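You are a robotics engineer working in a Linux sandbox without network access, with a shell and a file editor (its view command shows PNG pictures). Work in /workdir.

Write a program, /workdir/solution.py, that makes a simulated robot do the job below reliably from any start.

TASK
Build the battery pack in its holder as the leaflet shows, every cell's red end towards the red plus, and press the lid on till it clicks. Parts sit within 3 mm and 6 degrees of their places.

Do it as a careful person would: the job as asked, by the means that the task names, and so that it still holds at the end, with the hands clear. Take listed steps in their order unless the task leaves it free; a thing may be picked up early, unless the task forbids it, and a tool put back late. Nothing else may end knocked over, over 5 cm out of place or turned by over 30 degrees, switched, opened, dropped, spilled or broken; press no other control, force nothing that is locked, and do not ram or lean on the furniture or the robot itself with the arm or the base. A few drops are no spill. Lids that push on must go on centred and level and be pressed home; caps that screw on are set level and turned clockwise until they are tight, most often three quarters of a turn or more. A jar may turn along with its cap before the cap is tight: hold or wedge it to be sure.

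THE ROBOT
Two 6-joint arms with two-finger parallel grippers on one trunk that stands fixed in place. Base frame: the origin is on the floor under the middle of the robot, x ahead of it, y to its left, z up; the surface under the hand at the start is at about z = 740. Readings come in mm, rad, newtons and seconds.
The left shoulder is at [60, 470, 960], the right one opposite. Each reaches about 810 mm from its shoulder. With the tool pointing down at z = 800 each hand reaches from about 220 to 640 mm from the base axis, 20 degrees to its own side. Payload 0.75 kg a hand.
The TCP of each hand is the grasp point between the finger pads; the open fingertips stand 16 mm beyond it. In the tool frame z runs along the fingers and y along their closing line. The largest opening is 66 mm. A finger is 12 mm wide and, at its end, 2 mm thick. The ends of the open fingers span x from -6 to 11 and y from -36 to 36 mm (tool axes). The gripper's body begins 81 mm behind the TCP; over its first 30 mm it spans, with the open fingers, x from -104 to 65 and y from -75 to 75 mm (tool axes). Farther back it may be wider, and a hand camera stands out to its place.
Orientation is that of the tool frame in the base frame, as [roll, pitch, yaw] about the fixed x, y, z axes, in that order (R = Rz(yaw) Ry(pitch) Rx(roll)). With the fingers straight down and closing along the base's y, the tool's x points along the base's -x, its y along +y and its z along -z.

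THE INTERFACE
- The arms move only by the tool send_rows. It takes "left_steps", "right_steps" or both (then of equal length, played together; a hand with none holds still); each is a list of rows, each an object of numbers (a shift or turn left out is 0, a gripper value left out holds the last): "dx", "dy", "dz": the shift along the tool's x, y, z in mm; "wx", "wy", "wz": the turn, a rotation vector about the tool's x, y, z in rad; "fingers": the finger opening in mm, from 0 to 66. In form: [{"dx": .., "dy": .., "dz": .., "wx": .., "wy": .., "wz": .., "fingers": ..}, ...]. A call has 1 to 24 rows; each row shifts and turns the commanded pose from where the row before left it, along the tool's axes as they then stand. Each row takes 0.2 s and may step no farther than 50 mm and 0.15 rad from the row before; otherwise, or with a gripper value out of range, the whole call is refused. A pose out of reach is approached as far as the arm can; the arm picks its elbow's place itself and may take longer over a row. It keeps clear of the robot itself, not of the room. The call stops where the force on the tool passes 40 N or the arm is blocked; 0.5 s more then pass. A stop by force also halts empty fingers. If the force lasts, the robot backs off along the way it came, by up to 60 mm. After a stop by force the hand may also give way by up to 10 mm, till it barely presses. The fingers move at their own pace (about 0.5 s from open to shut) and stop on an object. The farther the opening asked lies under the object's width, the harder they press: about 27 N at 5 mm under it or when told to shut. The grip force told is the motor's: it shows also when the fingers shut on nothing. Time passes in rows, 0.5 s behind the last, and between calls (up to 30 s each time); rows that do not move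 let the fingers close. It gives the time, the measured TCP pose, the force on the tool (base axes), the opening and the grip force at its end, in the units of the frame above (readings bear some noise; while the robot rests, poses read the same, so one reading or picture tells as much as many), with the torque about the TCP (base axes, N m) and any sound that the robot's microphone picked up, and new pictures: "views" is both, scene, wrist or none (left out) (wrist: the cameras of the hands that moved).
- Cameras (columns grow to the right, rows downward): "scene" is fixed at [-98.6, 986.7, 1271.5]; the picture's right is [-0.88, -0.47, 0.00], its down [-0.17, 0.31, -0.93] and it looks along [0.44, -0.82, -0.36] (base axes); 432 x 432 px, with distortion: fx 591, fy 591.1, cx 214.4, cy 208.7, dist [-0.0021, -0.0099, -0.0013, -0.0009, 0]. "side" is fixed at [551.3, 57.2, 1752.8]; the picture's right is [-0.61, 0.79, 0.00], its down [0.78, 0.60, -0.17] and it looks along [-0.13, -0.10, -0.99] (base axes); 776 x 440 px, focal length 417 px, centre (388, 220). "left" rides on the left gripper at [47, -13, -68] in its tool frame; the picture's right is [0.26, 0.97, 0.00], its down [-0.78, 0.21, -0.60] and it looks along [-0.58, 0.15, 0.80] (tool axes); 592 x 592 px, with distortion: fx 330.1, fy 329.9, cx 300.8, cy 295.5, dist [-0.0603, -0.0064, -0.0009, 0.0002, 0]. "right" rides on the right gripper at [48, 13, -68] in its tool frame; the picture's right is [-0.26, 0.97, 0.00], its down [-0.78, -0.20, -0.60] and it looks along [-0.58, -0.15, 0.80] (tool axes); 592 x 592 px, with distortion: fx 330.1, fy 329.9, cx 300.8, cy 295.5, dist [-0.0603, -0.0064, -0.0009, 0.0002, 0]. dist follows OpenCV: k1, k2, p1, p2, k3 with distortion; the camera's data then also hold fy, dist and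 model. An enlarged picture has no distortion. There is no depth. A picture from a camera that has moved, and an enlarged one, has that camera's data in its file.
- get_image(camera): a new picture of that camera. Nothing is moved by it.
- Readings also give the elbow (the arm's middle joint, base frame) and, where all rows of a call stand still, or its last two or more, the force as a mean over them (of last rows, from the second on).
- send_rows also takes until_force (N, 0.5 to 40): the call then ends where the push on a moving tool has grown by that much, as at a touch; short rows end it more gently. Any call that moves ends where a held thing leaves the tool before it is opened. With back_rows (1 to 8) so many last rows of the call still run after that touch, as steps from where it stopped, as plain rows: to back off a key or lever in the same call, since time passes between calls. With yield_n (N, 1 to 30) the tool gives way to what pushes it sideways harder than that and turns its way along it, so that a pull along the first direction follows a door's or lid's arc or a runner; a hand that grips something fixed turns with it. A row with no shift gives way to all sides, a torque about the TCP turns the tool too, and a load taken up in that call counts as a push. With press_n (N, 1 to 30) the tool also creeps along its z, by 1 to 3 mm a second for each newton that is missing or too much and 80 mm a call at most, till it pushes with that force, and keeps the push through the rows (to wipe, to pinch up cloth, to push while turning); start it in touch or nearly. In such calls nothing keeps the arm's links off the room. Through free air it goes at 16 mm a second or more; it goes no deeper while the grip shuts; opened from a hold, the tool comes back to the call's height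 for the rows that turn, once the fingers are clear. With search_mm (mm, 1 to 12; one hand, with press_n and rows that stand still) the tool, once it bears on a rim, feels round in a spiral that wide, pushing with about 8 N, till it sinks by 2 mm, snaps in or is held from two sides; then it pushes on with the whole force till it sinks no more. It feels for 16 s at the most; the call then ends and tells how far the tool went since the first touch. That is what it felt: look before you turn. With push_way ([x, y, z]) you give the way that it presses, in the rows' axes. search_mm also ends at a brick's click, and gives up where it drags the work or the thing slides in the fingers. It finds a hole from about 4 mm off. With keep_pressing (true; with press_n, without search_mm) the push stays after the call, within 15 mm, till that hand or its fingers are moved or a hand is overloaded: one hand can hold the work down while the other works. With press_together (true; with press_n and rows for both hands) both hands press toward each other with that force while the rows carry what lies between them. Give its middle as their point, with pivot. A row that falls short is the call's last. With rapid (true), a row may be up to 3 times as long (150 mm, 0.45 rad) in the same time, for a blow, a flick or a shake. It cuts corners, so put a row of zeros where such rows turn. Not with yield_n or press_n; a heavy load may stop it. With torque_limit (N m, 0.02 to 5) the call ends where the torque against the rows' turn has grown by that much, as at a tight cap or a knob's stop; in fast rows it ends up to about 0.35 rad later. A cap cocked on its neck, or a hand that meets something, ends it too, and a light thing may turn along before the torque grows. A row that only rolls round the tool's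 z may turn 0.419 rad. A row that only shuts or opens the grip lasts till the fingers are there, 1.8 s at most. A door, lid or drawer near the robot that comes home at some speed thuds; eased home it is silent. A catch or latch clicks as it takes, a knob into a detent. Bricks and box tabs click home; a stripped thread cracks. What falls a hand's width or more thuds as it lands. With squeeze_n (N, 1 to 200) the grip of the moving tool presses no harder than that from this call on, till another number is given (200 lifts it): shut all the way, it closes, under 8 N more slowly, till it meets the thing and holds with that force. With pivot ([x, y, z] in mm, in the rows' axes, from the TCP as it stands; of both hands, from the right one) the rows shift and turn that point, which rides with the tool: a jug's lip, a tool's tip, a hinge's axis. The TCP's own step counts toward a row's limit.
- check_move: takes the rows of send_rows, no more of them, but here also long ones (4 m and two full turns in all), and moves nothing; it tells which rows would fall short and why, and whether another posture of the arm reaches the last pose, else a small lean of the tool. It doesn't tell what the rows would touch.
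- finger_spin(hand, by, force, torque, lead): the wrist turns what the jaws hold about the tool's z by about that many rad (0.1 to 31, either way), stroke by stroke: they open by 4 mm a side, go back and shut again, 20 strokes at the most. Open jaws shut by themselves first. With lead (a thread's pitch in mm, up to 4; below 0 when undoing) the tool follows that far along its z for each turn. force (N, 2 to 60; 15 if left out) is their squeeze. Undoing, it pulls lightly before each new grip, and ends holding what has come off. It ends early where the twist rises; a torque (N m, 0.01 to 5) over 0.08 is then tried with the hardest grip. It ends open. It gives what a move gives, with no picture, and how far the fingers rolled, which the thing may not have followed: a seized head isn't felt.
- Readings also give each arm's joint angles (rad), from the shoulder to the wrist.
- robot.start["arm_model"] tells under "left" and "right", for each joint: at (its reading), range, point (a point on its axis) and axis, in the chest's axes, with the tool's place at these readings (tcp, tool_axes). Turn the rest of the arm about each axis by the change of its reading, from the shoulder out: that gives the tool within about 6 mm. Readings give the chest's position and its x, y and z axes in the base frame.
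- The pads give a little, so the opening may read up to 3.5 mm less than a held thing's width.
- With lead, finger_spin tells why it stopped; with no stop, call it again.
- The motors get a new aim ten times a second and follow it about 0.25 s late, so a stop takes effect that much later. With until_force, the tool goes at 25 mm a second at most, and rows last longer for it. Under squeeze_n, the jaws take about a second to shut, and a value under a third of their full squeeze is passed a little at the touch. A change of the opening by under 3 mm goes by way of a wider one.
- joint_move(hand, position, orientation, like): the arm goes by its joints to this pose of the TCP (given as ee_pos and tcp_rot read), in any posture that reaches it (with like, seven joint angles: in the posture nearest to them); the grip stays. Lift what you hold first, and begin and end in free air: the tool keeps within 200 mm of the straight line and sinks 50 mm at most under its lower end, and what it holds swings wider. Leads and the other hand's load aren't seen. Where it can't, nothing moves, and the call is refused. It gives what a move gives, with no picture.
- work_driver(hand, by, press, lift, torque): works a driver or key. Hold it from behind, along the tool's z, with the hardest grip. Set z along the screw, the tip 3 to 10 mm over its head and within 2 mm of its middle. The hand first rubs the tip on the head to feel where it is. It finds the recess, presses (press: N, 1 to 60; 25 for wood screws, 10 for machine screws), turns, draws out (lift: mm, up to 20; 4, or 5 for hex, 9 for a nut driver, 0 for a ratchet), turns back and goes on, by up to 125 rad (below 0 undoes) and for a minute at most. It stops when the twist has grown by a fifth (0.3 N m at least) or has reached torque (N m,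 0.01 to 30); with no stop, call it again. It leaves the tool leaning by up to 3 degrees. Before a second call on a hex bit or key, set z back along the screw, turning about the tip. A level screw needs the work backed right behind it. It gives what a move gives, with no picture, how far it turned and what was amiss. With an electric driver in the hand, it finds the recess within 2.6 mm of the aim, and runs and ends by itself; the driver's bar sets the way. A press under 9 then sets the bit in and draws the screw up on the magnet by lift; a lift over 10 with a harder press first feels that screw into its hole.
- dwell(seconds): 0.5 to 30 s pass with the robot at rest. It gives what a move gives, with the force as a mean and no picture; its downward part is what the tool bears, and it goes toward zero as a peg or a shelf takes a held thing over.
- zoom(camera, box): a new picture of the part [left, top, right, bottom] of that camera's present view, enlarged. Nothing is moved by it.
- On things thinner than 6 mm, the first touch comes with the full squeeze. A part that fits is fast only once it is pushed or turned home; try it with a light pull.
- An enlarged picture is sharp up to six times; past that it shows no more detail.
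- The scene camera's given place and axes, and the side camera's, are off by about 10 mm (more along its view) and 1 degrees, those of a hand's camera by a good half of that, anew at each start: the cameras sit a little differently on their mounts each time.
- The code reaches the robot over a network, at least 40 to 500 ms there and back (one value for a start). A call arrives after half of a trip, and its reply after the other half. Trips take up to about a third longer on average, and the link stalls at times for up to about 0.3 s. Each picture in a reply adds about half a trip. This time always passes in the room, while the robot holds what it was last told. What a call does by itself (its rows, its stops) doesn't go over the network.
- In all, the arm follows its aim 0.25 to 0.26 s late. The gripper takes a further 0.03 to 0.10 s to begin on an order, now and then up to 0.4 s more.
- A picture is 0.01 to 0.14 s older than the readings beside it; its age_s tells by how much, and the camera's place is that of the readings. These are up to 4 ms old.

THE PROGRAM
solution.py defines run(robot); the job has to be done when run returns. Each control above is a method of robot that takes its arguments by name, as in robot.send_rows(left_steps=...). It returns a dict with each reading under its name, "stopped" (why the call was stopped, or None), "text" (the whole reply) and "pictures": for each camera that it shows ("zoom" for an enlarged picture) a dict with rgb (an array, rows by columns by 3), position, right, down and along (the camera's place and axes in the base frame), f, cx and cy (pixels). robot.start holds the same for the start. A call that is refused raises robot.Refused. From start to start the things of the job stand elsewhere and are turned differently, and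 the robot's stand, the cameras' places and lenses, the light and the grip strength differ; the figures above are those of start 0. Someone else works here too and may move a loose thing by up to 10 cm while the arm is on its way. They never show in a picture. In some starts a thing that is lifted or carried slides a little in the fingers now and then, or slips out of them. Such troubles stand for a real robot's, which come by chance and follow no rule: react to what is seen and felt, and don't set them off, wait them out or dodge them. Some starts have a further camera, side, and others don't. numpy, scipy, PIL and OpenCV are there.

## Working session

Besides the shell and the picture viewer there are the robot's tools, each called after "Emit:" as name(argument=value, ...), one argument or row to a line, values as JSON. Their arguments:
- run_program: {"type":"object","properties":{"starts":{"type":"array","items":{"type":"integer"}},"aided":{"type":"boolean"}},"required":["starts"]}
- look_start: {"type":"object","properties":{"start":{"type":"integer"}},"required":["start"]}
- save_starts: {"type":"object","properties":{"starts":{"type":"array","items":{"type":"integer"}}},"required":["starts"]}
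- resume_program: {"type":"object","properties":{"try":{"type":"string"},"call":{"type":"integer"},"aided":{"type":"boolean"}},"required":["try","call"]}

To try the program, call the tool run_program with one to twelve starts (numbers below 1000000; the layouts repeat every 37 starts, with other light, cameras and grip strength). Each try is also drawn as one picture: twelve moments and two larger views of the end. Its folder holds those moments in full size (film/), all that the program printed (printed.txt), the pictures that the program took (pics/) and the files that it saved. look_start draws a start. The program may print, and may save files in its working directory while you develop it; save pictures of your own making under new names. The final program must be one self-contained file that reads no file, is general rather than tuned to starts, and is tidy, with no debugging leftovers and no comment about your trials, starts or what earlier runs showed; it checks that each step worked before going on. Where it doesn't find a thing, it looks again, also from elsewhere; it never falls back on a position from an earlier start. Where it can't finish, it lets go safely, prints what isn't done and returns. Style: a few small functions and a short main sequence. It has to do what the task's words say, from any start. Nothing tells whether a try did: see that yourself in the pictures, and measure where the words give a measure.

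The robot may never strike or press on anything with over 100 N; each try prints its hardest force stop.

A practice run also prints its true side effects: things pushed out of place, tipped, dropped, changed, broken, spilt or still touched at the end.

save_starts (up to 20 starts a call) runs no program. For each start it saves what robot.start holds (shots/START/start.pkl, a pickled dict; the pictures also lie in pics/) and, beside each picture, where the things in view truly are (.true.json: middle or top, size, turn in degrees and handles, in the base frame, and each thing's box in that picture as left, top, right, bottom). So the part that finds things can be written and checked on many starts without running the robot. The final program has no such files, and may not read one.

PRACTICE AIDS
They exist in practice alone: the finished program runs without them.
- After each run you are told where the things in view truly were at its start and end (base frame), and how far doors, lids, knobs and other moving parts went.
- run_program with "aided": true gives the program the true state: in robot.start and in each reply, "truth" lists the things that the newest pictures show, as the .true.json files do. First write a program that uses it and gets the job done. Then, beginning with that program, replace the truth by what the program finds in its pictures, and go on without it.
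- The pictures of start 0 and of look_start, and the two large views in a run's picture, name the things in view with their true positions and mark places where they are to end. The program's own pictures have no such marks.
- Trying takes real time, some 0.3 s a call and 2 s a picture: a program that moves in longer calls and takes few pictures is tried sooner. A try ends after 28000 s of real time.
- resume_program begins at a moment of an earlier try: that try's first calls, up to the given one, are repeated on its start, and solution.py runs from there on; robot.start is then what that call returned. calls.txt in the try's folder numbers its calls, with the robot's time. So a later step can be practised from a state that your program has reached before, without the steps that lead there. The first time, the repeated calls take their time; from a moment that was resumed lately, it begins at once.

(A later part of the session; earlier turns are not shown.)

```bash
cd /workdir && cat src/i_hands.py m3.py devlog.py mk.sh
```

```text
# ---------------------------------------------------------------- taking and putting

MOVED = spread_of(6, 4, 2, .5, .5, 4)
JOLTED = spread_of(1.5, 1.5, 1, 3, 3, 2)
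SLID = spread_of(3, .3, 3, 1, 6, 1)
DEPTH = {"shell": 6.1, "plate": 10, "board": 8, "connector": 10, "cutout": 8, "cell": 18, "lid": 5.5}
OFFSETS = ((0, 0), (0, 0), (1, 0), (-1, 0), (0, .9), (0, -.9), (1.6, .6), (-1.6, -.6))


def hover(arm, thing, grip):
    """Brings the open hand over its grip on a part, and sees exactly where that part is."""
    arm.world.use(arm).travel(raised(thing.place() @ grip, 35))
    arm.fingers(66)
    thing.loosen(spread_of(.7, .7, .5, .1, .1, .5))
    if not View(arm).track(thing, .75 * SURE[thing.kind], MOVED):
        thing.lose()
        raise Setback(f"the {thing.kind} is no longer where it was")


def reach(arm, goal, opening):
    arm.fingers(opening)
    arm.glide(raised(goal, 9))
    arm.square(arm.tool, raised(goal, 9), DEG)
    arm.approach(arm.tool, raised(goal, 2.5), 1.5)
    arm.approach(arm.tool, goal, 1.5)


def take(arm, thing, grip):
    """Looks at a part from close by, grips it and lifts it."""
    hover(arm, thing, grip)
    reach(arm, thing.place() @ grip, GRIPS[thing.kind].width + 10)
    if thing.parent is None and thing.place()[2, 3] > TABLE + 12:
        arm.world.stands.append(thing.place()[:3, 3])
    arm.grasp(thing)
    arm.lift(34)
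    watch(arm)


def see_pack(view):
    world = view.world
    world.shell.loosen(spread_of(.2, .2, 0, 0, 0, .05))
    for thing in world.known():
        if thing.seated or thing is world.holder:
            view.track(thing, .35)


def watch(arm):
    """Checks that the part is still in the hand, and refines where it and the pack are."""
    arm.check_hold()
    view = View(arm)
    see_pack(view)
    arm.held.loosen(SLID / 200)
    view.track(arm.held, .4, SLID)


def release(arm, base, rest, opening):
    """Lets go, and tells whether the part then is at a pose on a base."""
    thing, arm.held = arm.held, None
    arm.fingers(opening)
    thing.put(base, rest, JOLTED / 4)
    arm.lift(34)
    arm.fingers(66)
    view = View(arm)
    see_pack(view)
    if not view.track(thing, .7 * SURE[thing.kind], JOLTED):
        thing.lose()
        return False
    miss = between(rest, thing.local)
    log("rest", thing.kind, thing.known, miss / [1, 1, 1, DEG, DEG, DEG])  # dev
    return length(miss[:3]) < 2.5 and length(miss[4:]) < 5 * DEG


def easiest(arm, places, costs):
    """Which of some poses the held part is best brought to; None if the hand reaches none."""
    thing, grips = arm.held, GRIPS[arm.held.kind]
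    costs = costs + ease(arm, places, inverse(thing.local)[None], grips.width + grips.spare, [thing])[:, 0]
    log("easiest", costs.min(), fmt(places[costs.argmin()]))  # dev
    return costs.argmin() if costs.min() < np.inf else None


def set_down(arm, places, costs):
    """Stands the held part on the table."""
    thing, holder = arm.held, arm.world.holder
    choice = easiest(arm, places, costs.clip(None, 100))
    if choice is None:
        raise Trouble(f"there is no place for the {thing.kind}")
    place = places[choice]
    arm.travel(raised(place, 22) @ inverse(thing.local))
    watch(arm)
    arm.glide(raised(place, 9) @ inverse(thing.local))
    arm.square(thing, raised(place, 9), .6 * DEG)
    place = pose(*(thing.place() - place)[:2, 3]) @ place
    arm.approach(thing, raised(place, 1.5), np.inf)
    arm.shift(thing, raised(thing.place(), place[2, 3] - thing.place()[2, 3] - .2), free=False)
    log("table", between(place, thing.place()) / [1, 1, 1, DEG, DEG, DEG])  # dev
    release(arm, holder, inverse(holder.place()) @ pose(*(thing.place() - place)[:2, 3]) @ place, 66)


def enter(arm, rim, depth):
    """Lines the held part up over the rim of its opening and lets it down; tells whether it went in."""
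    thing = arm.held
    arm.square(thing, raised(rim, 11), .4 / thing.shape.high[0])
    arm.approach(thing, raised(rim, 4.5), 1.5)
    aside = arm.approach(thing, raised(rim, 1.8), .6)
    log("above", between(rim, thing.place()) / [1, 1, 1, DEG, DEG, DEG])  # dev
    if aside > 1:
        return False
    arm.shift(thing, raised(rim, -4), free=False)
    for _ in range(2):
        inside = rim[2, 3] - thing.place()[2, 3]
        if 1.5 < inside < depth - 1.7:
            arm.shift(thing, raised(thing.place(), max(inside - depth + .7, -5)), free=False)
    log("down", depth, between(rim, thing.place()) / [1, 1, 1, DEG, DEG, DEG])  # dev
    return rim[2, 3] - thing.place()[2, 3] > depth / 2


def insert(arm, base, seat):
    """Puts the held part into its seat on a base; gives the pose that it will rest in, or None."""
    thing = arm.held
    ends, costs = endings(thing.kind)
    choice = easiest(arm, base.place() @ seat @ ends, costs)
    if choice is None:
        return None
    end = ends[choice]
    depth = DEPTH[thing.kind] - end[2, 3] * (thing.kind == "cell")

    def rim(offset=(0, 0)):
        return raised(base.place() @ seat @ pose(*offset) @ end, depth)

    aside = -70 * (thing.kind in ("shell", "lid"))
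    arm.travel(pose(x=aside, z=22) @ rim() @ inverse(thing.local))
    watch(arm)
    for offset in OFFSETS:
        arm.glide(*(raised(rim(offset), height) @ inverse(thing.local) for height in (20, 11)))
        watch(arm)
        if enter(arm, rim(offset), depth):
            return seat @ pose(yaw=np.pi * (end[0, 0] < 0))
        arm.lift(20)
    return None


def press(arm):
    """Presses the held lid down, harder and harder, till it clicks."""
    down = (arm.tool.place()[:3, :3].T @ (0, 0, -1)).tolist()
    for force in (6, 12, 20, 30):
        arm.send(16 * [{"dz": 0}], press_n=force, push_way=down)
        log("press", force, fmt(inverse(arm.world.shell.place()) @ arm.held.place()), arm.reply[arm.name + "_force"], arm.reply[arm.name + "_moment"], 1e3 * (arm.joints.read - arm.aim), arm.opening)  # dev
        if "click" in arm.reply["text"]:
            return True
    return False


def draw_nearer(world, lid):
    """Hooks the bar of a lid that lies too far for a grip, and draws it towards the robot."""
    away = pose(yaw=np.pi * (lid.place()[0, 1] < 0))
    hooks = away @ np.array([pose(x, 26, LID_TOP + 2.5 + 5.1 * np.sin(lean * DEG), yaw * DEG, lean * DEG)
                             @ pose(yaw=face) @ DOWN @ pose(*-TIP) for x in (-50, -25, 0, 25, 50)
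                             for yaw in range(-120, -59, 15) for lean in range(14, 50, 7) for face in (0, np.pi)])
    arm = world.arms[int(lid.place()[1, 3] < 0)]
    costs = ease(arm, lid.place()[None], hooks, 0, [])[0]
    if costs.min() == np.inf:
        raise Trouble("the lid is out of reach")
    log("HOOK", costs.min(), fmt(lid.place()), fmt(hooks[costs.argmin()] @ DOWN))  # dev
    hover(arm, lid, hooks[costs.argmin()])
    reach(arm, lid.place() @ hooks[costs.argmin()], 0)
    pulled = pose(*(lid.place() @ away)[:3, 1] * -38) @ arm.tool.place()
    arm.glide(pulled, pose(*(lid.place() @ away)[:3, 1] * 6) @ raised(pulled, 4), free=False)
    arm.lift(34)
    arm.fingers(66)
    lid.lose()


def install(world, kind, base, seat):
    """Brings a part of a kind to its seat, by way of the table where one grip does not do."""
    relay = RELAY
    for _ in range(8):
        survey(world, [kind])
        loose = [thing for thing in world.known() if thing.kind == kind and not thing.seated]
        loose = [thing for thing in loose if thing.parent] or loose
        if not loose:
            break
        cost, thing, arm, grip, direct, stops = plan(world, loose, base.place() @ seat, relay)
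        log("PLAN", kind, cost, arm.name, "at", fmt(thing.place()), "grip", fmt(grip @ DOWN), "direct", direct)  # dev
        try:
            if cost > 25 and kind == "lid":
                draw_nearer(world, thing)
                continue
            if cost == np.inf:
                break
            take(arm, thing, grip)
            rest = insert(arm, base, seat) if direct else None
            if rest is None:
                set_down(arm, *stops)
                relay *= 3
                continue
            clicked = kind != "lid" or press(arm)
            if release(arm, base, rest, GRIPS[kind].width + GRIPS[kind].spare) and clicked:
                thing.seated = True
                return
            if kind == "lid":  # dev
                break  # dev
        except Setback as setback:
            print("Trying again:", setback)
            arm.fingers(66)
    raise Trouble(f"a {kind} could not be put in")


def seats(world):
    """(kind, base, pose on that base) in the order of the leaflet."""
    shell = world.shell
    yield "shell", world.holder, pose(z=BASE)
    for bay in (-1.5, -.5, .5, 1.5):
        yield "plate", shell, pose(bay * (PITCH - .2), -LANE / 2, 11.5, 90 * DEG)
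    yield "board", shell, pose(-40.2, 33.45, 11.5)
    yield "connector", shell, pose(46.3, 33.4, 11.5)
    yield "cutout", shell, pose(88.45, 33.4, 11)
    for lane, bay in itertools.product((.5, -.5, -1.5), range(3)):
        tops = sorted(carry(thing.local, np.array([0, 0, 9]))[0] for thing in world.things if thing.kind == "plate")
        middle = np.clip((tops[bay] + tops[bay + 1]) / 2, (bay - 1) * PITCH - 1, (bay - 1) * PITCH + 1)
        yield "cell", shell, pose(middle, lane * LANE, 11.6)
    yield "lid", shell, pose(z=7)
def run(robot):
    robot = Spy(robot); done = 0
    try:
        if RESUME:
            world = restore(robot, RESUME); done = sum(t.seated for t in world.things); Dev.calls = int(RESUME.split("ck")[-1][:-4])
        else:
            world = World(robot)
            for arm in world.arms: calibrate(world, arm)
            survey(world, REST)
            checkpoint(world, "surveyed"); report(world)
        for k, (kind, base, local) in enumerate(seats(world)):
            if done <= k < UPTO:
                if kind == "lid": world.lid.lose()
                install(world, kind, base, local)
                checkpoint(world, kind)
        for arm in world.arms: arm.park()
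    except Exception: print(traceback.format_exc()[-400:]); log(traceback.format_exc())
    report(world); print("seated", sum(t.seated for t in world.things), "calls", Dev.calls)

# ---------------------------------------------------------------- dev only
import pickle, time, os, traceback, sys
np.set_printoptions(precision=2, suppress=True, linewidth=200)
class Dev: calls = 0; t = 0.0; out = None; truth = {}; views = []; t0 = time.time(); base = 0
def log(*a):
    if Dev.out is None: Dev.out = open("log.txt", "a")
    print(f"[{Dev.calls}]", *[round(x, 2) if isinstance(x, float) else x for x in a], file=Dev.out, flush=True)
def fmt(P):
    r = Rotation.from_matrix(P[:3, :3]).as_euler("xyz") / DEG
    return "(%.1f %.1f %.1f | %.1f %.1f %.1f)" % (*P[:3, 3], *r)
def log_move(arm, start, goal, tag, way, moving, free, miss=""):
    r = arm.reply; I = lambda v: " ".join("%d" % round(1e3 * x) for x in v)
    log(" " + tag, arm.name[0], "t%.0f" % r["t"], "miss", I(arm.joints.read - goal), "| lag", I(arm.joints.read - arm.aim), "| F", np.round(r[arm.name + "_force"]), "step", I(goal - start), miss)
    with open("moves.pkl", "ab") as f:
        pickle.dump(dict(n=Dev.calls, arm=arm.name, tag=tag, way=way, moving=moving, free=free, start=start, goal=goal, read=arm.joints.read, aim=arm.aim, t=r["t"], F=r[arm.name + "_force"], M=r[arm.name + "_moment"], held=arm.held and arm.held.kind), f)
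def log_view(view):
    view.n = Dev.calls
    cv2.imwrite(f"v{view.n}.png", Dev.last["rgb"][..., ::-1]); pickle.dump({k: v for k, v in Dev.last.items() if k != "rgb"}, open(f"v{view.n}.pkl", "wb"))
    log("view", view.arm.name, "tool", fmt(view.arm.tool.place()), "open", view.arm.opening)
def log_sight(view, thing, g, ok):
    kind = thing if isinstance(thing, str) else getattr(thing, "kind", "hand")
    P = view.camera.place() @ g.place
    d = between(thing.place(), P) / [1, 1, 1, DEG, DEG, DEG] if getattr(thing, "known", kind == "hand") else ""
    log("  see" if ok else "  NOT", kind, "%.2f/%.0f" % (g.support, g.amount), "way %.1f" % getattr(g, "way", 9), fmt(P), d)
    L = []
    if hasattr(g, "strokes"):
        k = g.strokes; sh = k.slopes @ g.twist; t, w = k.pull(sh, .8)
        L = np.c_[k.middle + k.inward * sh[:, None], k.span, w].astype("f2")
    with open("sights.pkl", "ab") as f:
        pickle.dump(dict(n=view.n, arm=view.arm.name, kind=kind, ok=ok, lines=L, place=g.place, args=getattr(g, "args", None), camera=view.camera.place(), tool=view.seen(view.arm.tool.place()), opening=view.arm.opening, read=view.arm.joints.read), f)
_init = Sighting.__init__
def _sighting(self, picture, shape, place, spread, covers):
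    names = {id(s): k for k, s in SHAPES.items()}
    self.args = (place, spread, [(names.get(id(s), "hand"), p.astype("f4"), m) for s, p, m in covers])
    _init(self, picture, shape, place, spread, covers)
Sighting.__init__ = _sighting
class Spy:
    def __init__(s, robot): s.__dict__.update(robot=robot, start=robot.start, Refused=robot.Refused)
    def __getattr__(s, name):
        def call(**kw):
            r = getattr(s.robot, name)(**kw); Dev.calls += 1
            if name == "get_image": Dev.last = r["pictures"][kw["camera"]]
            extra = [l for l in r["text"].split("\n") if l and not l.startswith(("t:", "left_", "right_", "chest", "left joints", "right joints", "truth"))]
            if name == "send_rows" and ("press_n" in kw or r["stopped"]): extra = extra or ["-"]
            if extra and name != "get_image": log("TEXT", extra)
            for t in r.get("truth", []) if isinstance(r.get("truth"), list) else r.get("truth", {}).get("things", []): Dev.truth[(t["name"], Dev.calls)] = t
            return r
        return call
def checkpoint(world, tag):
    robots = [a.robot for a in world.arms]
    state = dict(spread=world.errors.spread, frames=[], arms=[], tag=tag, world={k: v for k, v in world.__dict__.items() if k not in ("errors", "things", "holder", "shell", "lid", "arms")})
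    F = world.errors.frames
    for f in F:
        state["frames"].append({k: (F.index(v) if k == "parent" and v else v) for k, v in f.__dict__.items() if k not in ("errors", "shape", "slot")})
    for a in world.arms:
        state["arms"].append(dict(aim=a.aim, parked=a.parked, mount=a.mount, held=F.index(a.held) if a.held else None))
    pickle.dump(state, open(f"ck{Dev.calls}.pkl", "wb")); log("CHECKPOINT", tag, "real", round(time.time() - Dev.t0), "cpu", round(time.process_time()))
def restore(robot, path):
    state = pickle.load(open(path, "rb")) if isinstance(path, str) else path
    for n in SIDES:
        if n not in robot.start["pictures"]: robot.start["pictures"][n] = dict(position=np.zeros(3), right=[1, 0, 0], down=[0, 1, 0], along=[0, 0, 1])
    world = World(robot); F = world.errors.frames; world.errors.spread = state["spread"]; world.__dict__.update(state["world"])
    for f, d in zip(F, state["frames"]):
        f.__dict__.update(d); f.parent = None if d["parent"] is None else F[d["parent"]]
    for a, d in zip(world.arms, state["arms"]):
        a.__dict__.update(d); a.held = None if d["held"] is None else F[d["held"]]
    return world
def report(world):
    for a in world.arms: log(a.name, "offset", (1e3 * a.joints.offset).round(), "sd", (1e3 * np.sqrt(np.diag(world.errors.spread)[a.joints.slot])).round(1), "mount", between(a.mount, a.camera.local) / [1, 1, 1, DEG, DEG, DEG], "sd", np.sqrt(np.diag(world.errors.spread)[a.camera.slot]) / [1, 1, 1, DEG, DEG, DEG])
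    for t in world.things: log(t.kind, t.known, t.seated, fmt(t.place()), fmt(inverse(world.shell.place()) @ t.place()) if t.seated else "")
#!/bin/bash
# mk.sh [devmain.py [upto [checkpoint]]] : dev build with that main; without argument the final build
cd /workdir
if [ -n "$1" ]; then (cat src/*.py devlog.py; echo "UPTO = ${2:-99}; RESUME = '$3'"; cat $1) > solution.py; else cat src/*.py | grep -v '# dev$' > solution.py; fi
python -c "import ast;ast.parse(open('solution.py').read())"
```

```bash
cd /workdir && cat replay.py st.py lg.sh sub.py show.py z.py; ls runs
```

```text
# offline access to recorded views
import os; os.environ['OMP_NUM_THREADS']=os.environ['OPENBLAS_NUM_THREADS']='1'
from dev import *
import show,re,dev
class Rec:
    def __init__(s,run):
        s.run=run; s.views={}; s.S=show.sights(run)
        for l in open(f'/workdir/runs/{run}/log.txt'):
            m=re.match(r'\[(\d+)\] view (\w+) .* open ([\d.]+)',l)
            if m: s.views[int(m[1])]=(m[2],float(m[3]))
        s.start=pickle.load(open(f"/workdir/shots/{int(run.split('start')[1])%37}/start.pkl",'rb'))
    def data(s,n):
        d=pickle.load(open(f'/workdir/runs/{s.run}/v{n}.pkl','rb')); d['rgb']=cv2.imread(f'/workdir/runs/{s.run}/v{n}.png')[...,::-1].copy(); return d
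    def get_image(s,camera): return {'pictures':{camera:s.data(s.n)}}
    def view(s,w,n):
        name,op=s.views[n]; arm=w.arms[name=='right']; s.n=n; arm.opening=op; arm.tool.shape=hand_shape(round(op,1)); return View(arm)
    def kinds(s,n): return [(g['kind'],g['ok']) for g in s.S if g['n']==n]
# st.py RUN : one line of steps per start
import sys,glob,re
for d in sorted(glob.glob(f'runs/{sys.argv[1]}_start*'),key=lambda d:int(d.split('start')[1])):
    out=[]
    for l in open(d+'/log.txt'):
        w=l.split()
        if len(w)<2 or not l.startswith('['):
            if 'Trouble:' in l or 'Error' in l: out.append(' !'+l.strip()[-60:])
            continue
        if w[1]=='PLAN': out.append(f" {w[0]}{w[2][:4]}{w[4][0].upper()}{'' if w[-1]=='True' else '>'}:")
        elif w[1]=='above': out.append('a')
        elif w[1]=='down':
            v=[float(x) for x in re.findall(r'-?[\d.]+(?:e-?\d+)?',l.split(']',1)[1])]; out[-1]='+' if -v[3]>v[0]/2 else 'x'
        elif w[1]=='LOST': out.append('L')
        elif w[1]=='HOOK': out.append('H')
        elif w[1]=='table': out.append('t')
        elif w[1]=='SETBACK': out.append('S')
        elif w[1]=='TEXT' and 'stopped in' in l: out.append('F')
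        elif w[1]=='TEXT' and 'reach' in l: out.append('r')
        elif w[1]=='TEXT' and 'heard' in l: out.append('('+re.search(r"heard: ([^']*)",l)[1]+')')
    print(d.split('_')[-1],re.sub(r'(.)\1{3,}',lambda m:f'{m[1]}*{len(m[0])}',''.join(out))[:int(sys.argv[2]) if len(sys.argv)>2 else 900])
#!/bin/bash
# lg.sh run from to [pattern] : short log
awk -F'[][]' -v a=$2 -v b=$3 '$2>=a && $2<=b' /workdir/runs/$1/log.txt | grep -E "${4:-.}" | grep -vE "${5:-zzzz}" | sed 's/way 9.0 //; s/  */ /g' | cut -c1-${W:-150}
def sub(p,*pairs):
    p='/workdir/'+p; s=open(p).read()
    for a,b in pairs:
        assert s.count(a)>=1,(p,a); s=s.replace(a,b)
    open(p,'w').write(s)
def block(p,start,end,new):
    p='/workdir/'+p; s=open(p).read(); i=s.index(start); j=s.index(end,i+1) if end else len(s)
    open(p,'w').write(s[:i]+new+s[j:])
# show.py run n[:kind] ... -> overlays
import sys,pickle,glob,json,cv2,numpy as np
from mont import mont
def sights(run):
    S=[];f=open(f'/workdir/runs/{run}/sights.pkl','rb')
    while True:
        try:S.append(pickle.load(f))
        except EOFError:return S
def picfile(run,n,arm=None): return f'/workdir/runs/{run}/v{n}.png'
def overlay(run,S,n,kinds=None,s=2,gain=1.3,pad=30,lines=True,allof=False):
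    G=[g for g in S if g['n']==n];im=cv2.imread(picfile(run,n))
    im=cv2.resize(np.clip(im*float(gain),0,255).astype('u1'),None,fx=s,fy=s,interpolation=cv2.INTER_CUBIC);B=[]
    for g in G:
        if kinds and g['kind'] not in kinds: continue
        if not kinds and not g['ok'] and not allof: continue
        for x,y,a,b,w in np.array(g['lines'],float):
            p,q=[((np.array([x+e*a,y+e*b])+.5)*s-.5)*8 for e in(-.3,.3)];B.append(p/8)
            if lines: cv2.line(im,tuple(int(v) for v in p),tuple(int(v) for v in q),(0,255,0) if w>.5 else (0,255,255) if w>.2 else (0,0,255),1,cv2.LINE_AA,3)
    if kinds and B:
        lo=np.maximum(np.min(B,0)-pad*s,0).astype(int);hi=(np.max(B,0)+pad*s).astype(int);im=im[lo[1]:hi[1],lo[0]:hi[0]]
    return im
if __name__=='__main__':
    A=[];Lb=[];run=None;opt=dict(s=1.,gain=1.3,pad=30,cols=3,w=0,lines=1)
    for a in sys.argv[1:]:
        if '=' in a: k,v=a.split('=');opt[k]=float(v);continue
        if 'start' in a: run=a;S=sights(run);continue
        n,*k=a.split(':');n=min((int(f.split('/v')[-1][:-4]) for f in glob.glob(f'/workdir/runs/{run}/v*.png')),key=lambda v:abs(v-int(n)));a=':'.join([str(n)]+k);A.append(overlay(run,S,int(n),k,opt['s'],opt['gain'],opt['pad'],opt['lines'],True));Lb.append(run+' '+a)
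    mont(A,'/workdir/tmp/m.png',min(len(A),int(opt['cols'])),int(opt['w']) or None,Lb)
# z.py run n:kind ... : zoom on the ends of a part, found (green) and expected (magenta)
from replay import *
A=[];Lb=[];R=55;K=4
for a in sys.argv[1:]:
    if 'start' in a: r=Rec(a); continue
    n,kind=a.split(':'); n=min(r.views,key=lambda v:abs(v-int(n))); pic=Picture(r.data(n)); G=[g for g in r.S if g['n']==n and g['kind']==kind]
    g=min(G,key=lambda g:length(g['place'][:3,3]+g['tool'][:3,3]*-1)); sh=SHAPES[kind]
    for end in (-1,1):
        c=pic.pixels(carry(g['place'],sh.high*(end,0,1)))
        if not pic.shows(c): continue
        M=np.array([[K,0,K*(R-c[0])],[0,K,K*(R-c[1])]]); im=cv2.warpAffine(r.data(n)['rgb'][...,::-1].copy(),M,(2*R*K,2*R*K),flags=cv2.INTER_CUBIC)
        for P,col in ((g['args'][0],(255,0,255)),(g['place'],(0,255,0))):
            px=(pic.pixels(carry(P,sh.corners))@M[:,:2].T+M[:,2])
            for i in range(8): cv2.circle(im,tuple(int(v) for v in px[i]),3 if i>3 else 1,col,-1)
        A.append(im);Lb.append(f'{r.run[4:]} {n} {end}')
mont(A,'tmp/m.png',4,None,Lb)
002_start1
004_start1
005_start1
006_start30
007_start0
008_start10
008_start19
008_start21
009_start10
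010_start10
011_start21
012_start0
012_start18
012_start33
012_start6
013_start11
013_start18
013_start33
013_start6
014_start0
014_start33
015_start0
016_start0
017_start0
018_start0
018_start11
018_start33
018_start6
019_start0
019_start4
020_start0
020_start1
020_start11
020_start20
020_start28
020_start33
020_start4
020_start6
```

```bash
cd /workdir && for f in c3.py c4.py c5.py c6.py dev.py mock2.py; do echo "#### $f"; cat $f; done
```

```text
#### c3.py
from replay import *
from scipy.optimize import least_squares
def moves(run):
    M=[];f=open(f'runs/{run}/moves.pkl','rb')
    while True:
        try:M.append(pickle.load(f))
        except EOFError:return M
def fk(side,q,geo):
    T=pose(*shoulder(side)); links=(0*UPPER,UPPER,(0,0,FORE),0*UPPER,0*UPPER,(0,0,HAND))
    for k,(a,ax,l) in enumerate(zip(q,(2,1,1,2,1,2),links)):
        if geo is not None and geo[k].any(): T=T@nudge(geo[k])
        T=T@rigid(spin(ax,(side if ax==2 else 1)*a),(0,0,0))@pose(*l)
    return T
def grav(side,q):
    T,J=chain(side,q); p=T[:3,3]-120*T[:3,2]; f=np.array([0,0,-1.]); t=np.r_[f,np.cross(p,f)]@J
    el=shoulder(side)+spin(2,side*q[0])@spin(1,q[1])@UPPER; t2=np.r_[f,np.cross(el,f)]@J; t2[2:]=0
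    return (t+1.2*t2)/500
MODELS={'const':[], 'gain':['gain'],'grav':['grav'],'lag':['lag'],'base':['base'],'len':['len'],'axes':['axes'],'sin':['sin'],'gsign':['gsign']}
N={'gain':6,'grav':6,'lag':6,'base':5,'len':3,'axes':8,'sin':12,'gsign':6}; SD={'gain':.02,'grav':.02,'lag':.004,'base':1,'len':2,'axes':.01,'sin':.01,'gsign':.004}
def fit(run,extra,show=False):
    rec,F,cal=pickle.load(open(f'tmp/c_{run}.pkl','rb')); r=Rec(run); w=World(r); M=moves(run)
    first=min(g['n'] for g in r.S if g['kind']=='holder' and g['ok'])
    rec=[x for x in rec if x[0]>=first+(run=='020_start20') and x[3]['support']>.52 and x[3]['amount']>95]
    keep=[]
    for x in rec:
        if all(y[1]!=x[1] or length(y[2]-x[2])>.08 for y in keep): keep.append(x)
    D=[]
    for n,name,read,s in keep:
        m=[m for m in M if m['n']<=n and m['arm']==name][-1]; soften=np.linalg.inv(np.eye(6)+s['firmness']@SHAPE_DOUBT); I=soften@s['firmness']; I=(I+I.T)/2
        D.append((int(name=='right'),read,s['place']@nudge(np.linalg.solve(s['firmness']+1e-6*np.eye(6),s['drive'])),np.linalg.cholesky(I+1e-9*np.eye(6)).T,np.tanh((m['aim']*SAG-read)/slack(read)),grav(SIDES[name],read),n))
    ne=sum(N[e] for e in extra); H0=[g['camera']@g['place'] for g in r.S if g['kind']=='holder' and g['ok']][-1]; H0=pose(*H0[:2,3],740,heading(H0))
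    def res(x,detail=False):
        H=H0@nudge(np.r_[x[0],x[1],x[2]*.3,0,0,x[3]*.01]); R=[[x[2]]]; P=x[4:].reshape(2,-1); R.append(P.ravel()); out=[]
        C=[a.mount@nudge(p[6:12]*(4,4,7,.007,.007,.007)) for a,p in zip(w.arms,P)]
        for name,s in F:
            k=int(name=='right'); soften=np.linalg.inv(np.eye(6)+s['firmness']@SHAPE_DOUBT); I=soften@s['firmness']
            R.append(np.linalg.cholesky((I+I.T)/2+1e-9*np.eye(6)).T@between(s['place'],inverse(C[k])))
        for k,read,place,L,lag,g,n in D:
            p=P[k]; q=read+.04*p[:6]; i=12; geo=np.zeros((6,6))
            for e in extra:
                v=p[i:i+N[e]]*SD[e]; i+=N[e]
                if e=='gain': q=q+v*(read-(.5,.5,1.3,0,1.3,0))
                if e=='grav': q=q+v*g
                if e=='gsign': q=q+v*np.tanh(30*g)
                if e=='lag': q=q+v*lag
                if e=='sin': q=q+v[:6]*np.sin(read)+v[6:]*np.cos(read)
                if e=='base': geo[0,:5]=v*(3,3,3,.01,.01)
                if e=='len': geo[2,2],geo[3,2],geo[5,0]=v
                if e=='axes': geo[1,3],geo[2,3],geo[2,5],geo[3,3],geo[4,3],geo[5,3]=v[:6]
            d=between(place,inverse(fk(w.arms[k].side,q,geo)@C[k])@H); R.append(L@d); out.append((k,n,L@d,d))
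        return out if detail else np.concatenate(R)
    if show: return res,D,ne,w
    s=least_squares(res,np.zeros(4+2*(12+ne)),method='lm',max_nfev=12*(30+2*ne)); o=res(s.x,True)
    return [sum((d[2]**2).sum() for d in o if d[0]==k) for k in (0,1)],[sum(d[0]==k for d in o) for k in (0,1)],s.x[4:].reshape(2,-1),o
if __name__=='__main__':
  for run in sys.argv[1:]:
    line=run
    for name,extra in MODELS.items():
        c,n,P,o=fit(run,extra); line+=f' {name} {c[0]:.0f},{c[1]:.0f}'
    print(line,n,flush=True)
#### c4.py
from c3 import *
for s in (0,4,6,11,20,28,33):
    st=pickle.load(open(f'shots/{s}/start.pkl','rb')); print(s,{k:np.round(v,3).tolist() for k,v in st.items() if 'chest' in k}, np.round(st['arm_model']['left']['joints'][0]['point'],1) if 'joints' in st['arm_model']['left'] else st['arm_model']['left'].keys())
for run in ['020_start0','020_start4','020_start6','020_start11','020_start28','020_start33']:
    c,n,P,o=fit(run,['base']); print(run,np.round(c),(P[:,12:]*(3,3,3,10,10)).round(1).tolist(), (P[:,:6]*40).round().tolist())
#### c5.py
from c3 import *
ALL=['gain','grav','lag','base','len','axes','sin','gsign']
for run in sys.argv[1:]:
    c,n,P,o=fit(run,[]); res0,D,_,w=fit(run,[],True); s=least_squares(res0,np.r_[0,0,0,0,P.ravel()],method='lm')
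    res,D,ne,w=fit(run,ALL,True); x=np.r_[s.x[:4],np.c_[s.x[4:].reshape(2,-1),np.zeros((2,ne))].ravel()]
    f=lambda x:np.array([d[3] for d in res(x,True)]); d0=f(x); J=np.stack([(f(x+1e-4*e)-d0)/1e-4 for e in np.eye(len(x))],-1)
    nf=1+len(x)-4; g=lambda x:res(x)[nf:nf+24]; g0=g(x); G=np.stack([(g(x+1e-4*e)-g0)/1e-4 for e in np.eye(len(x))],-1)
    T=[adjoint(w.arms[d[0]].mount@d[2]) for d in D]   # holder twist -> tool twist
    near=[length(carry(inverse(w.arms[d[0]].mount@d[2]),TIP))<150 for d in D]
    pickle.dump(dict(x=x,d0=d0,J=J,g0=g0,G=G,T=T,near=near,L=[d[3] for d in D],arm=[d[0] for d in D],n=[d[6] for d in D],read=[d[1] for d in D]),open(f'tmp/l_{run}.pkl','wb'))
#### c6.py
from c3 import *
ALL=['gain','grav','lag','base','len','axes','sin','gsign']
R=[pickle.load(open(f,'rb')) for f in sorted(glob.glob('tmp/l_*.pkl'))]
def run(sc,play):
    E=[];first=[];ll=0
    for r in R:
        one=np.r_[np.ones(12),np.concatenate([np.full(N[e],1.)*sc.get(e,0) for e in ALL])]; sd=np.r_[100,100,1,100,one,one]+1e-6
        P=np.diag(sd**2); x=np.zeros(len(sd))
        def upd(H,z,Rm):
            nonlocal P,x
            S=H@P@H.T+Rm; K=P@H.T@np.linalg.inv(S); v=z-H@x; x=x+K@v; P=P-K@H@P; return v,S
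        upd(r['G'],r['G']@r['x']-r['g0'],np.eye(24)); seen=set()
        for d,J,T,near,L,a in zip(r['d0'],r['J'],r['T'],r['near'],r['L'],r['arm']):
            Ti=np.linalg.inv(T); v,S=upd(J,J@r['x']-d,np.linalg.inv(L.T@L)+Ti@play@Ti.T)
            ll+=.5*(v@np.linalg.solve(S,v)+np.linalg.slogdet(S)[1])
            if near: (E if a in seen else first).append((T@v)[:3]); seen.add(a)
    return 'nll %.0f first %.2f later %.2f'%(ll,np.sqrt(np.mean(np.sum(np.array(first)**2,1))),np.sqrt(np.mean(np.sum(np.array(E)**2,1))))
pl=spread_of(.2,.2,.2,.06,.06,.06)
for v in np.r_[np.eye(5),[[0,.5,.5,0,1],[.5,.5,.5,.3,1],[.5,.5,.5,.5,.5]]]: print(v,run({'base':v},pl))
b=np.array([.5,.5,.5,.3,1])
for p in ((.1,.03),(.15,.05),(.3,.1),(.4,.12)): print(p,run({'base':b},spread_of(*[p[0]]*3,*[p[1]]*3)))
for e in ALL:
    if e!='base': print(e,run({'base':b,e:.3},pl))
#### dev.py
import glob,pickle,sys,time
log=log_move=log_view=log_sight=lambda *a:None
for f in sorted(glob.glob('/workdir/src/*.py')): exec(compile(open(f).read(),f,'exec'))
from mont import mont
np.set_printoptions(precision=2,suppress=True,linewidth=170)
def draw(pic,S,s=2,gain=1.3,crop=True,pad=25):
    im=cv2.resize(np.clip(pic.rgb[...,::-1]*gain,0,255).astype('u1'),None,fx=s,fy=s,interpolation=cv2.INTER_CUBIC);B=[]
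    for g in S:
        if g is None or not hasattr(g,'strokes'): continue
        k=g.strokes;sh=k.slopes@g.twist;t,d=k.pull(sh,.8)
        for m,sp,n,h,w in zip(k.middle,k.span,k.inward,sh,d):
            a,b=[(((m+n*h+e*sp)+.5)*s-.5)*8 for e in(-.3,.3)];B.append(a/8)
            cv2.line(im,tuple(int(x) for x in a),tuple(int(x) for x in b),(0,255,0) if w>.5 else (0,255,255) if w>.2 else (0,0,255),1,cv2.LINE_AA,3)
    if crop and B:
        lo=np.maximum(np.min(B,0)-pad*s,0).astype(int);hi=(np.max(B,0)+pad*s).astype(int);im=im[lo[1]:hi[1],lo[0]:hi[0]]
    return im
#### mock2.py
# whole job on the offline plant, with perfect sight
from lays import *
import dev,plant,traceback
from multiprocessing import Pool
class Bot:
    Refused=Exception
    def __init__(s,seed):
        s.p={n:plant.Plant(seed,n,read_tool(R.start,n)) for n in SIDES}; s.open={n:66. for n in SIDES}; s.width=0; s.calls=0; s.low=1e9; s.far=0
    def send_rows(s,**k):
        n=next(n for n in SIDES if n+'_steps' in k); s.calls+=1; s.p[n].trace=[]; r=s.p[n].send_rows(**k)
        for row in k[n+'_steps']:
            assert length([row.get(a,0) for a in ROW[:3]])<=50 and length([row.get(a,0) for a in ROW[3:]])<=.15
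            if 'fingers' in row: s.open[n]=row['fingers'] or s.width
        r[n+'_opening']=s.open[n]; r[n+'_force']=r[n+'_moment']=0; r['text']='click' if 'press_n' in k else ''
        s.far=np.maximum(s.far,np.maximum(LOWEST-np.array(s.p[n].trace),np.array(s.p[n].trace)-HIGHEST).max(0))
        return r
class FakeView:
    def __init__(s,arm): s.world=arm.world
    def track(s,*a): return True
def f(seed):
    w=layout(seed); b=Bot(seed); out=[]; w.bare=[t.place()[:3,3] for t in w.things if t.kind in('connector','cutout','cell')]
    for a in w.arms: a.robot=b
    def lg(*a):
        if a[0]=='PLAN': out.append('%s%.0f%s%s'%(a[1][:2] if a[1] not in('plate','cell') else '',a[2],a[3][0],'' if a[-1] else '*'))
        if a[0]=='HOOK': out.append('hook%.0f'%a[1]); w.lid.local=pose(-25)@w.lid.local
    def sv(w,kinds):
        for t in w.things: t.known=True
    dev.log=lg; dev.View=FakeView; dev.survey=sv; dev.fmt=lambda P:''
    try:
        for kind,base,local in seats(w):
            b.width=GRIPS[kind].width; install(w,kind,base,local)
    except Trouble as e: out.append(str(e))
    return '%d (%d,%d) '%(seed,*w.holder.place()[:2,3])+' '.join(out)+' calls %d over %s'%(b.calls,b.far)
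for l in Pool(1).imap(f,[int(a) for a in sys.argv[1:]] or range(37)): print(l,flush=True)
```

```bash
cd /workdir && python st.py 020 600; grep -h CHECKPOINT runs/020_start28/log.txt | tail -22; tail -3 runs/020_start28/calls.txt; ls runs/020_start28 | grep -v '^v' | head -40
```

```text
start0  [72]shelR:xxxax+ [164]platL:x*7+ [266]platL:+ [295]platL:xxxaax+ [389]platL>:t [414]platR:x*7+ [521]boarL:x*5axxt [627]boarL:x*8t [744]boarL:x*8t [853]boarL:x*6aat [958]boarL:x*8t [1068]boarL:x*8t [1190]boarL:x*8t [1299]boarL:x*4axxxt !<run_path>.Trouble: a board could not be put in
start1  [84]shelL>:tL !<run_path>.Trouble: a shell could not be put in
start4  [69]shelL:+ [102]platL:+ [134]platL:x+ [170]platL:+ [199]platL>:t [224]platR:x+ [273]boarL:+ [307]connL:L [321]connL: !<run_path>.Trouble: a connector could not be put in
start6  [98]shelL:+ [127]platL:+ [160]platL:ax+ [209]platL:x+ [248]platL>:t [275]platR:xa+ [330]boarL:+ [363]connL:aa+ [407]cutoL:aa+ [457]cellR>:t [483]cellL:+ [516]cellR:F*5L [546]cellR:F*5L [575]cellR:F*5L [604]cellR:F*5L [633]cellR:F*5L [662]cellR:F*5L [691]cellR:F*5L [720]cellR:F*5L !<run_path>.Trouble: a cell could not be put in
start11  [97]shelR:+ [129]platL:+ [162]platL:+ [188]platL>:t [213]platR:xx+ [275]platL>:t [304]platR:xa+ [353]boarL:aaxxaxaa !<run_path>.Trouble: there is no place for the board
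start20  [80]shelR:xax*6tL !<run_path>.Trouble: a shell could not be put in
start28  [80]shelR:x+ [120]platL:+ [152]platL:+ [181]platL>:t [206]platR:+ [245]platL>:t [272]platR:+ [305]boarL:+ [338]connR:x*4+ [407]cutoR:rrL [428]cutoR:r*4L [456]cutoR:rrrL [484]cutoR:rxxxaxxxat [611]cutoR:+ [640]cellR:+ [670]cellR:aa+ [717]cellR:+ [747]cellR:+ [775]cellR:a+ [812]cellR:+ [839]cellR:+ [869]cellR:+ [897]cellR:+L [929]lidL>:t [959]lidR:+(snap)F !<run_path>.Trouble: a lid could not be put in
start33  [76]shelR:+ [109]platL:+ [141]platL>:t [169]platR:+ [206]platL>:t [234]platR:+ [263]platL>:t [290]platR:+ [322]boarL>:t [352]boarR:xa+ [407]connL>:t [436]connR:+ [469]cutoR:a+ [511]cellR:x+ [552]cellR:+ [583]cellR:+ [612]cellR:FF+ [652]cellR:xL [718]cellR:L [727]cellR:L [733]cellR:xaxxaxxxt [922]cellR:xaaxaaxxt [1102]cellR:aaaxaaaxt [1285]cellR:xxaxxaxxt [1465]cellR:xaxxaaaxt !<run_path>.Trouble: a cell could not be put in
[80] CHECKPOINT surveyed real 265 cpu 33
[120] CHECKPOINT shell real 339 cpu 38
[152] CHECKPOINT plate real 398 cpu 41
[181] CHECKPOINT plate real 458 cpu 45
[245] CHECKPOINT plate real 563 cpu 52
[305] CHECKPOINT plate real 669 cpu 59
[338] CHECKPOINT board real 726 cpu 62
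[407] CHECKPOINT connector real 842 cpu 68
[640] CHECKPOINT cutout real 1220 cpu 89
[670] CHECKPOINT cell real 1269 cpu 93
[717] CHECKPOINT cell real 1342 cpu 98
[747] CHECKPOINT cell real 1394 cpu 103
[775] CHECKPOINT cell real 1446 cpu 107
[812] CHECKPOINT cell real 1525 cpu 113
[839] CHECKPOINT cell real 1579 cpu 117
[869] CHECKPOINT cell real 1630 cpu 122
[897] CHECKPOINT cell real 1681 cpu 127
[925] CHECKPOINT cell real 1729 cpu 131
995 1393.3 s send_rows
996 1394.3 s send_rows
997 1394.4 s get_image
calls.txt
ck120.pkl
ck152.pkl
ck181.pkl
ck245.pkl
ck305.pkl
ck338.pkl
ck407.pkl
ck640.pkl
ck670.pkl
ck717.pkl
ck747.pkl
ck775.pkl
ck80.pkl
ck812.pkl
ck839.pkl
ck869.pkl
ck897.pkl
ck925.pkl
film
film.png
log.txt
moves.pkl
pics
printed.txt
sights.pkl
solution.py
```

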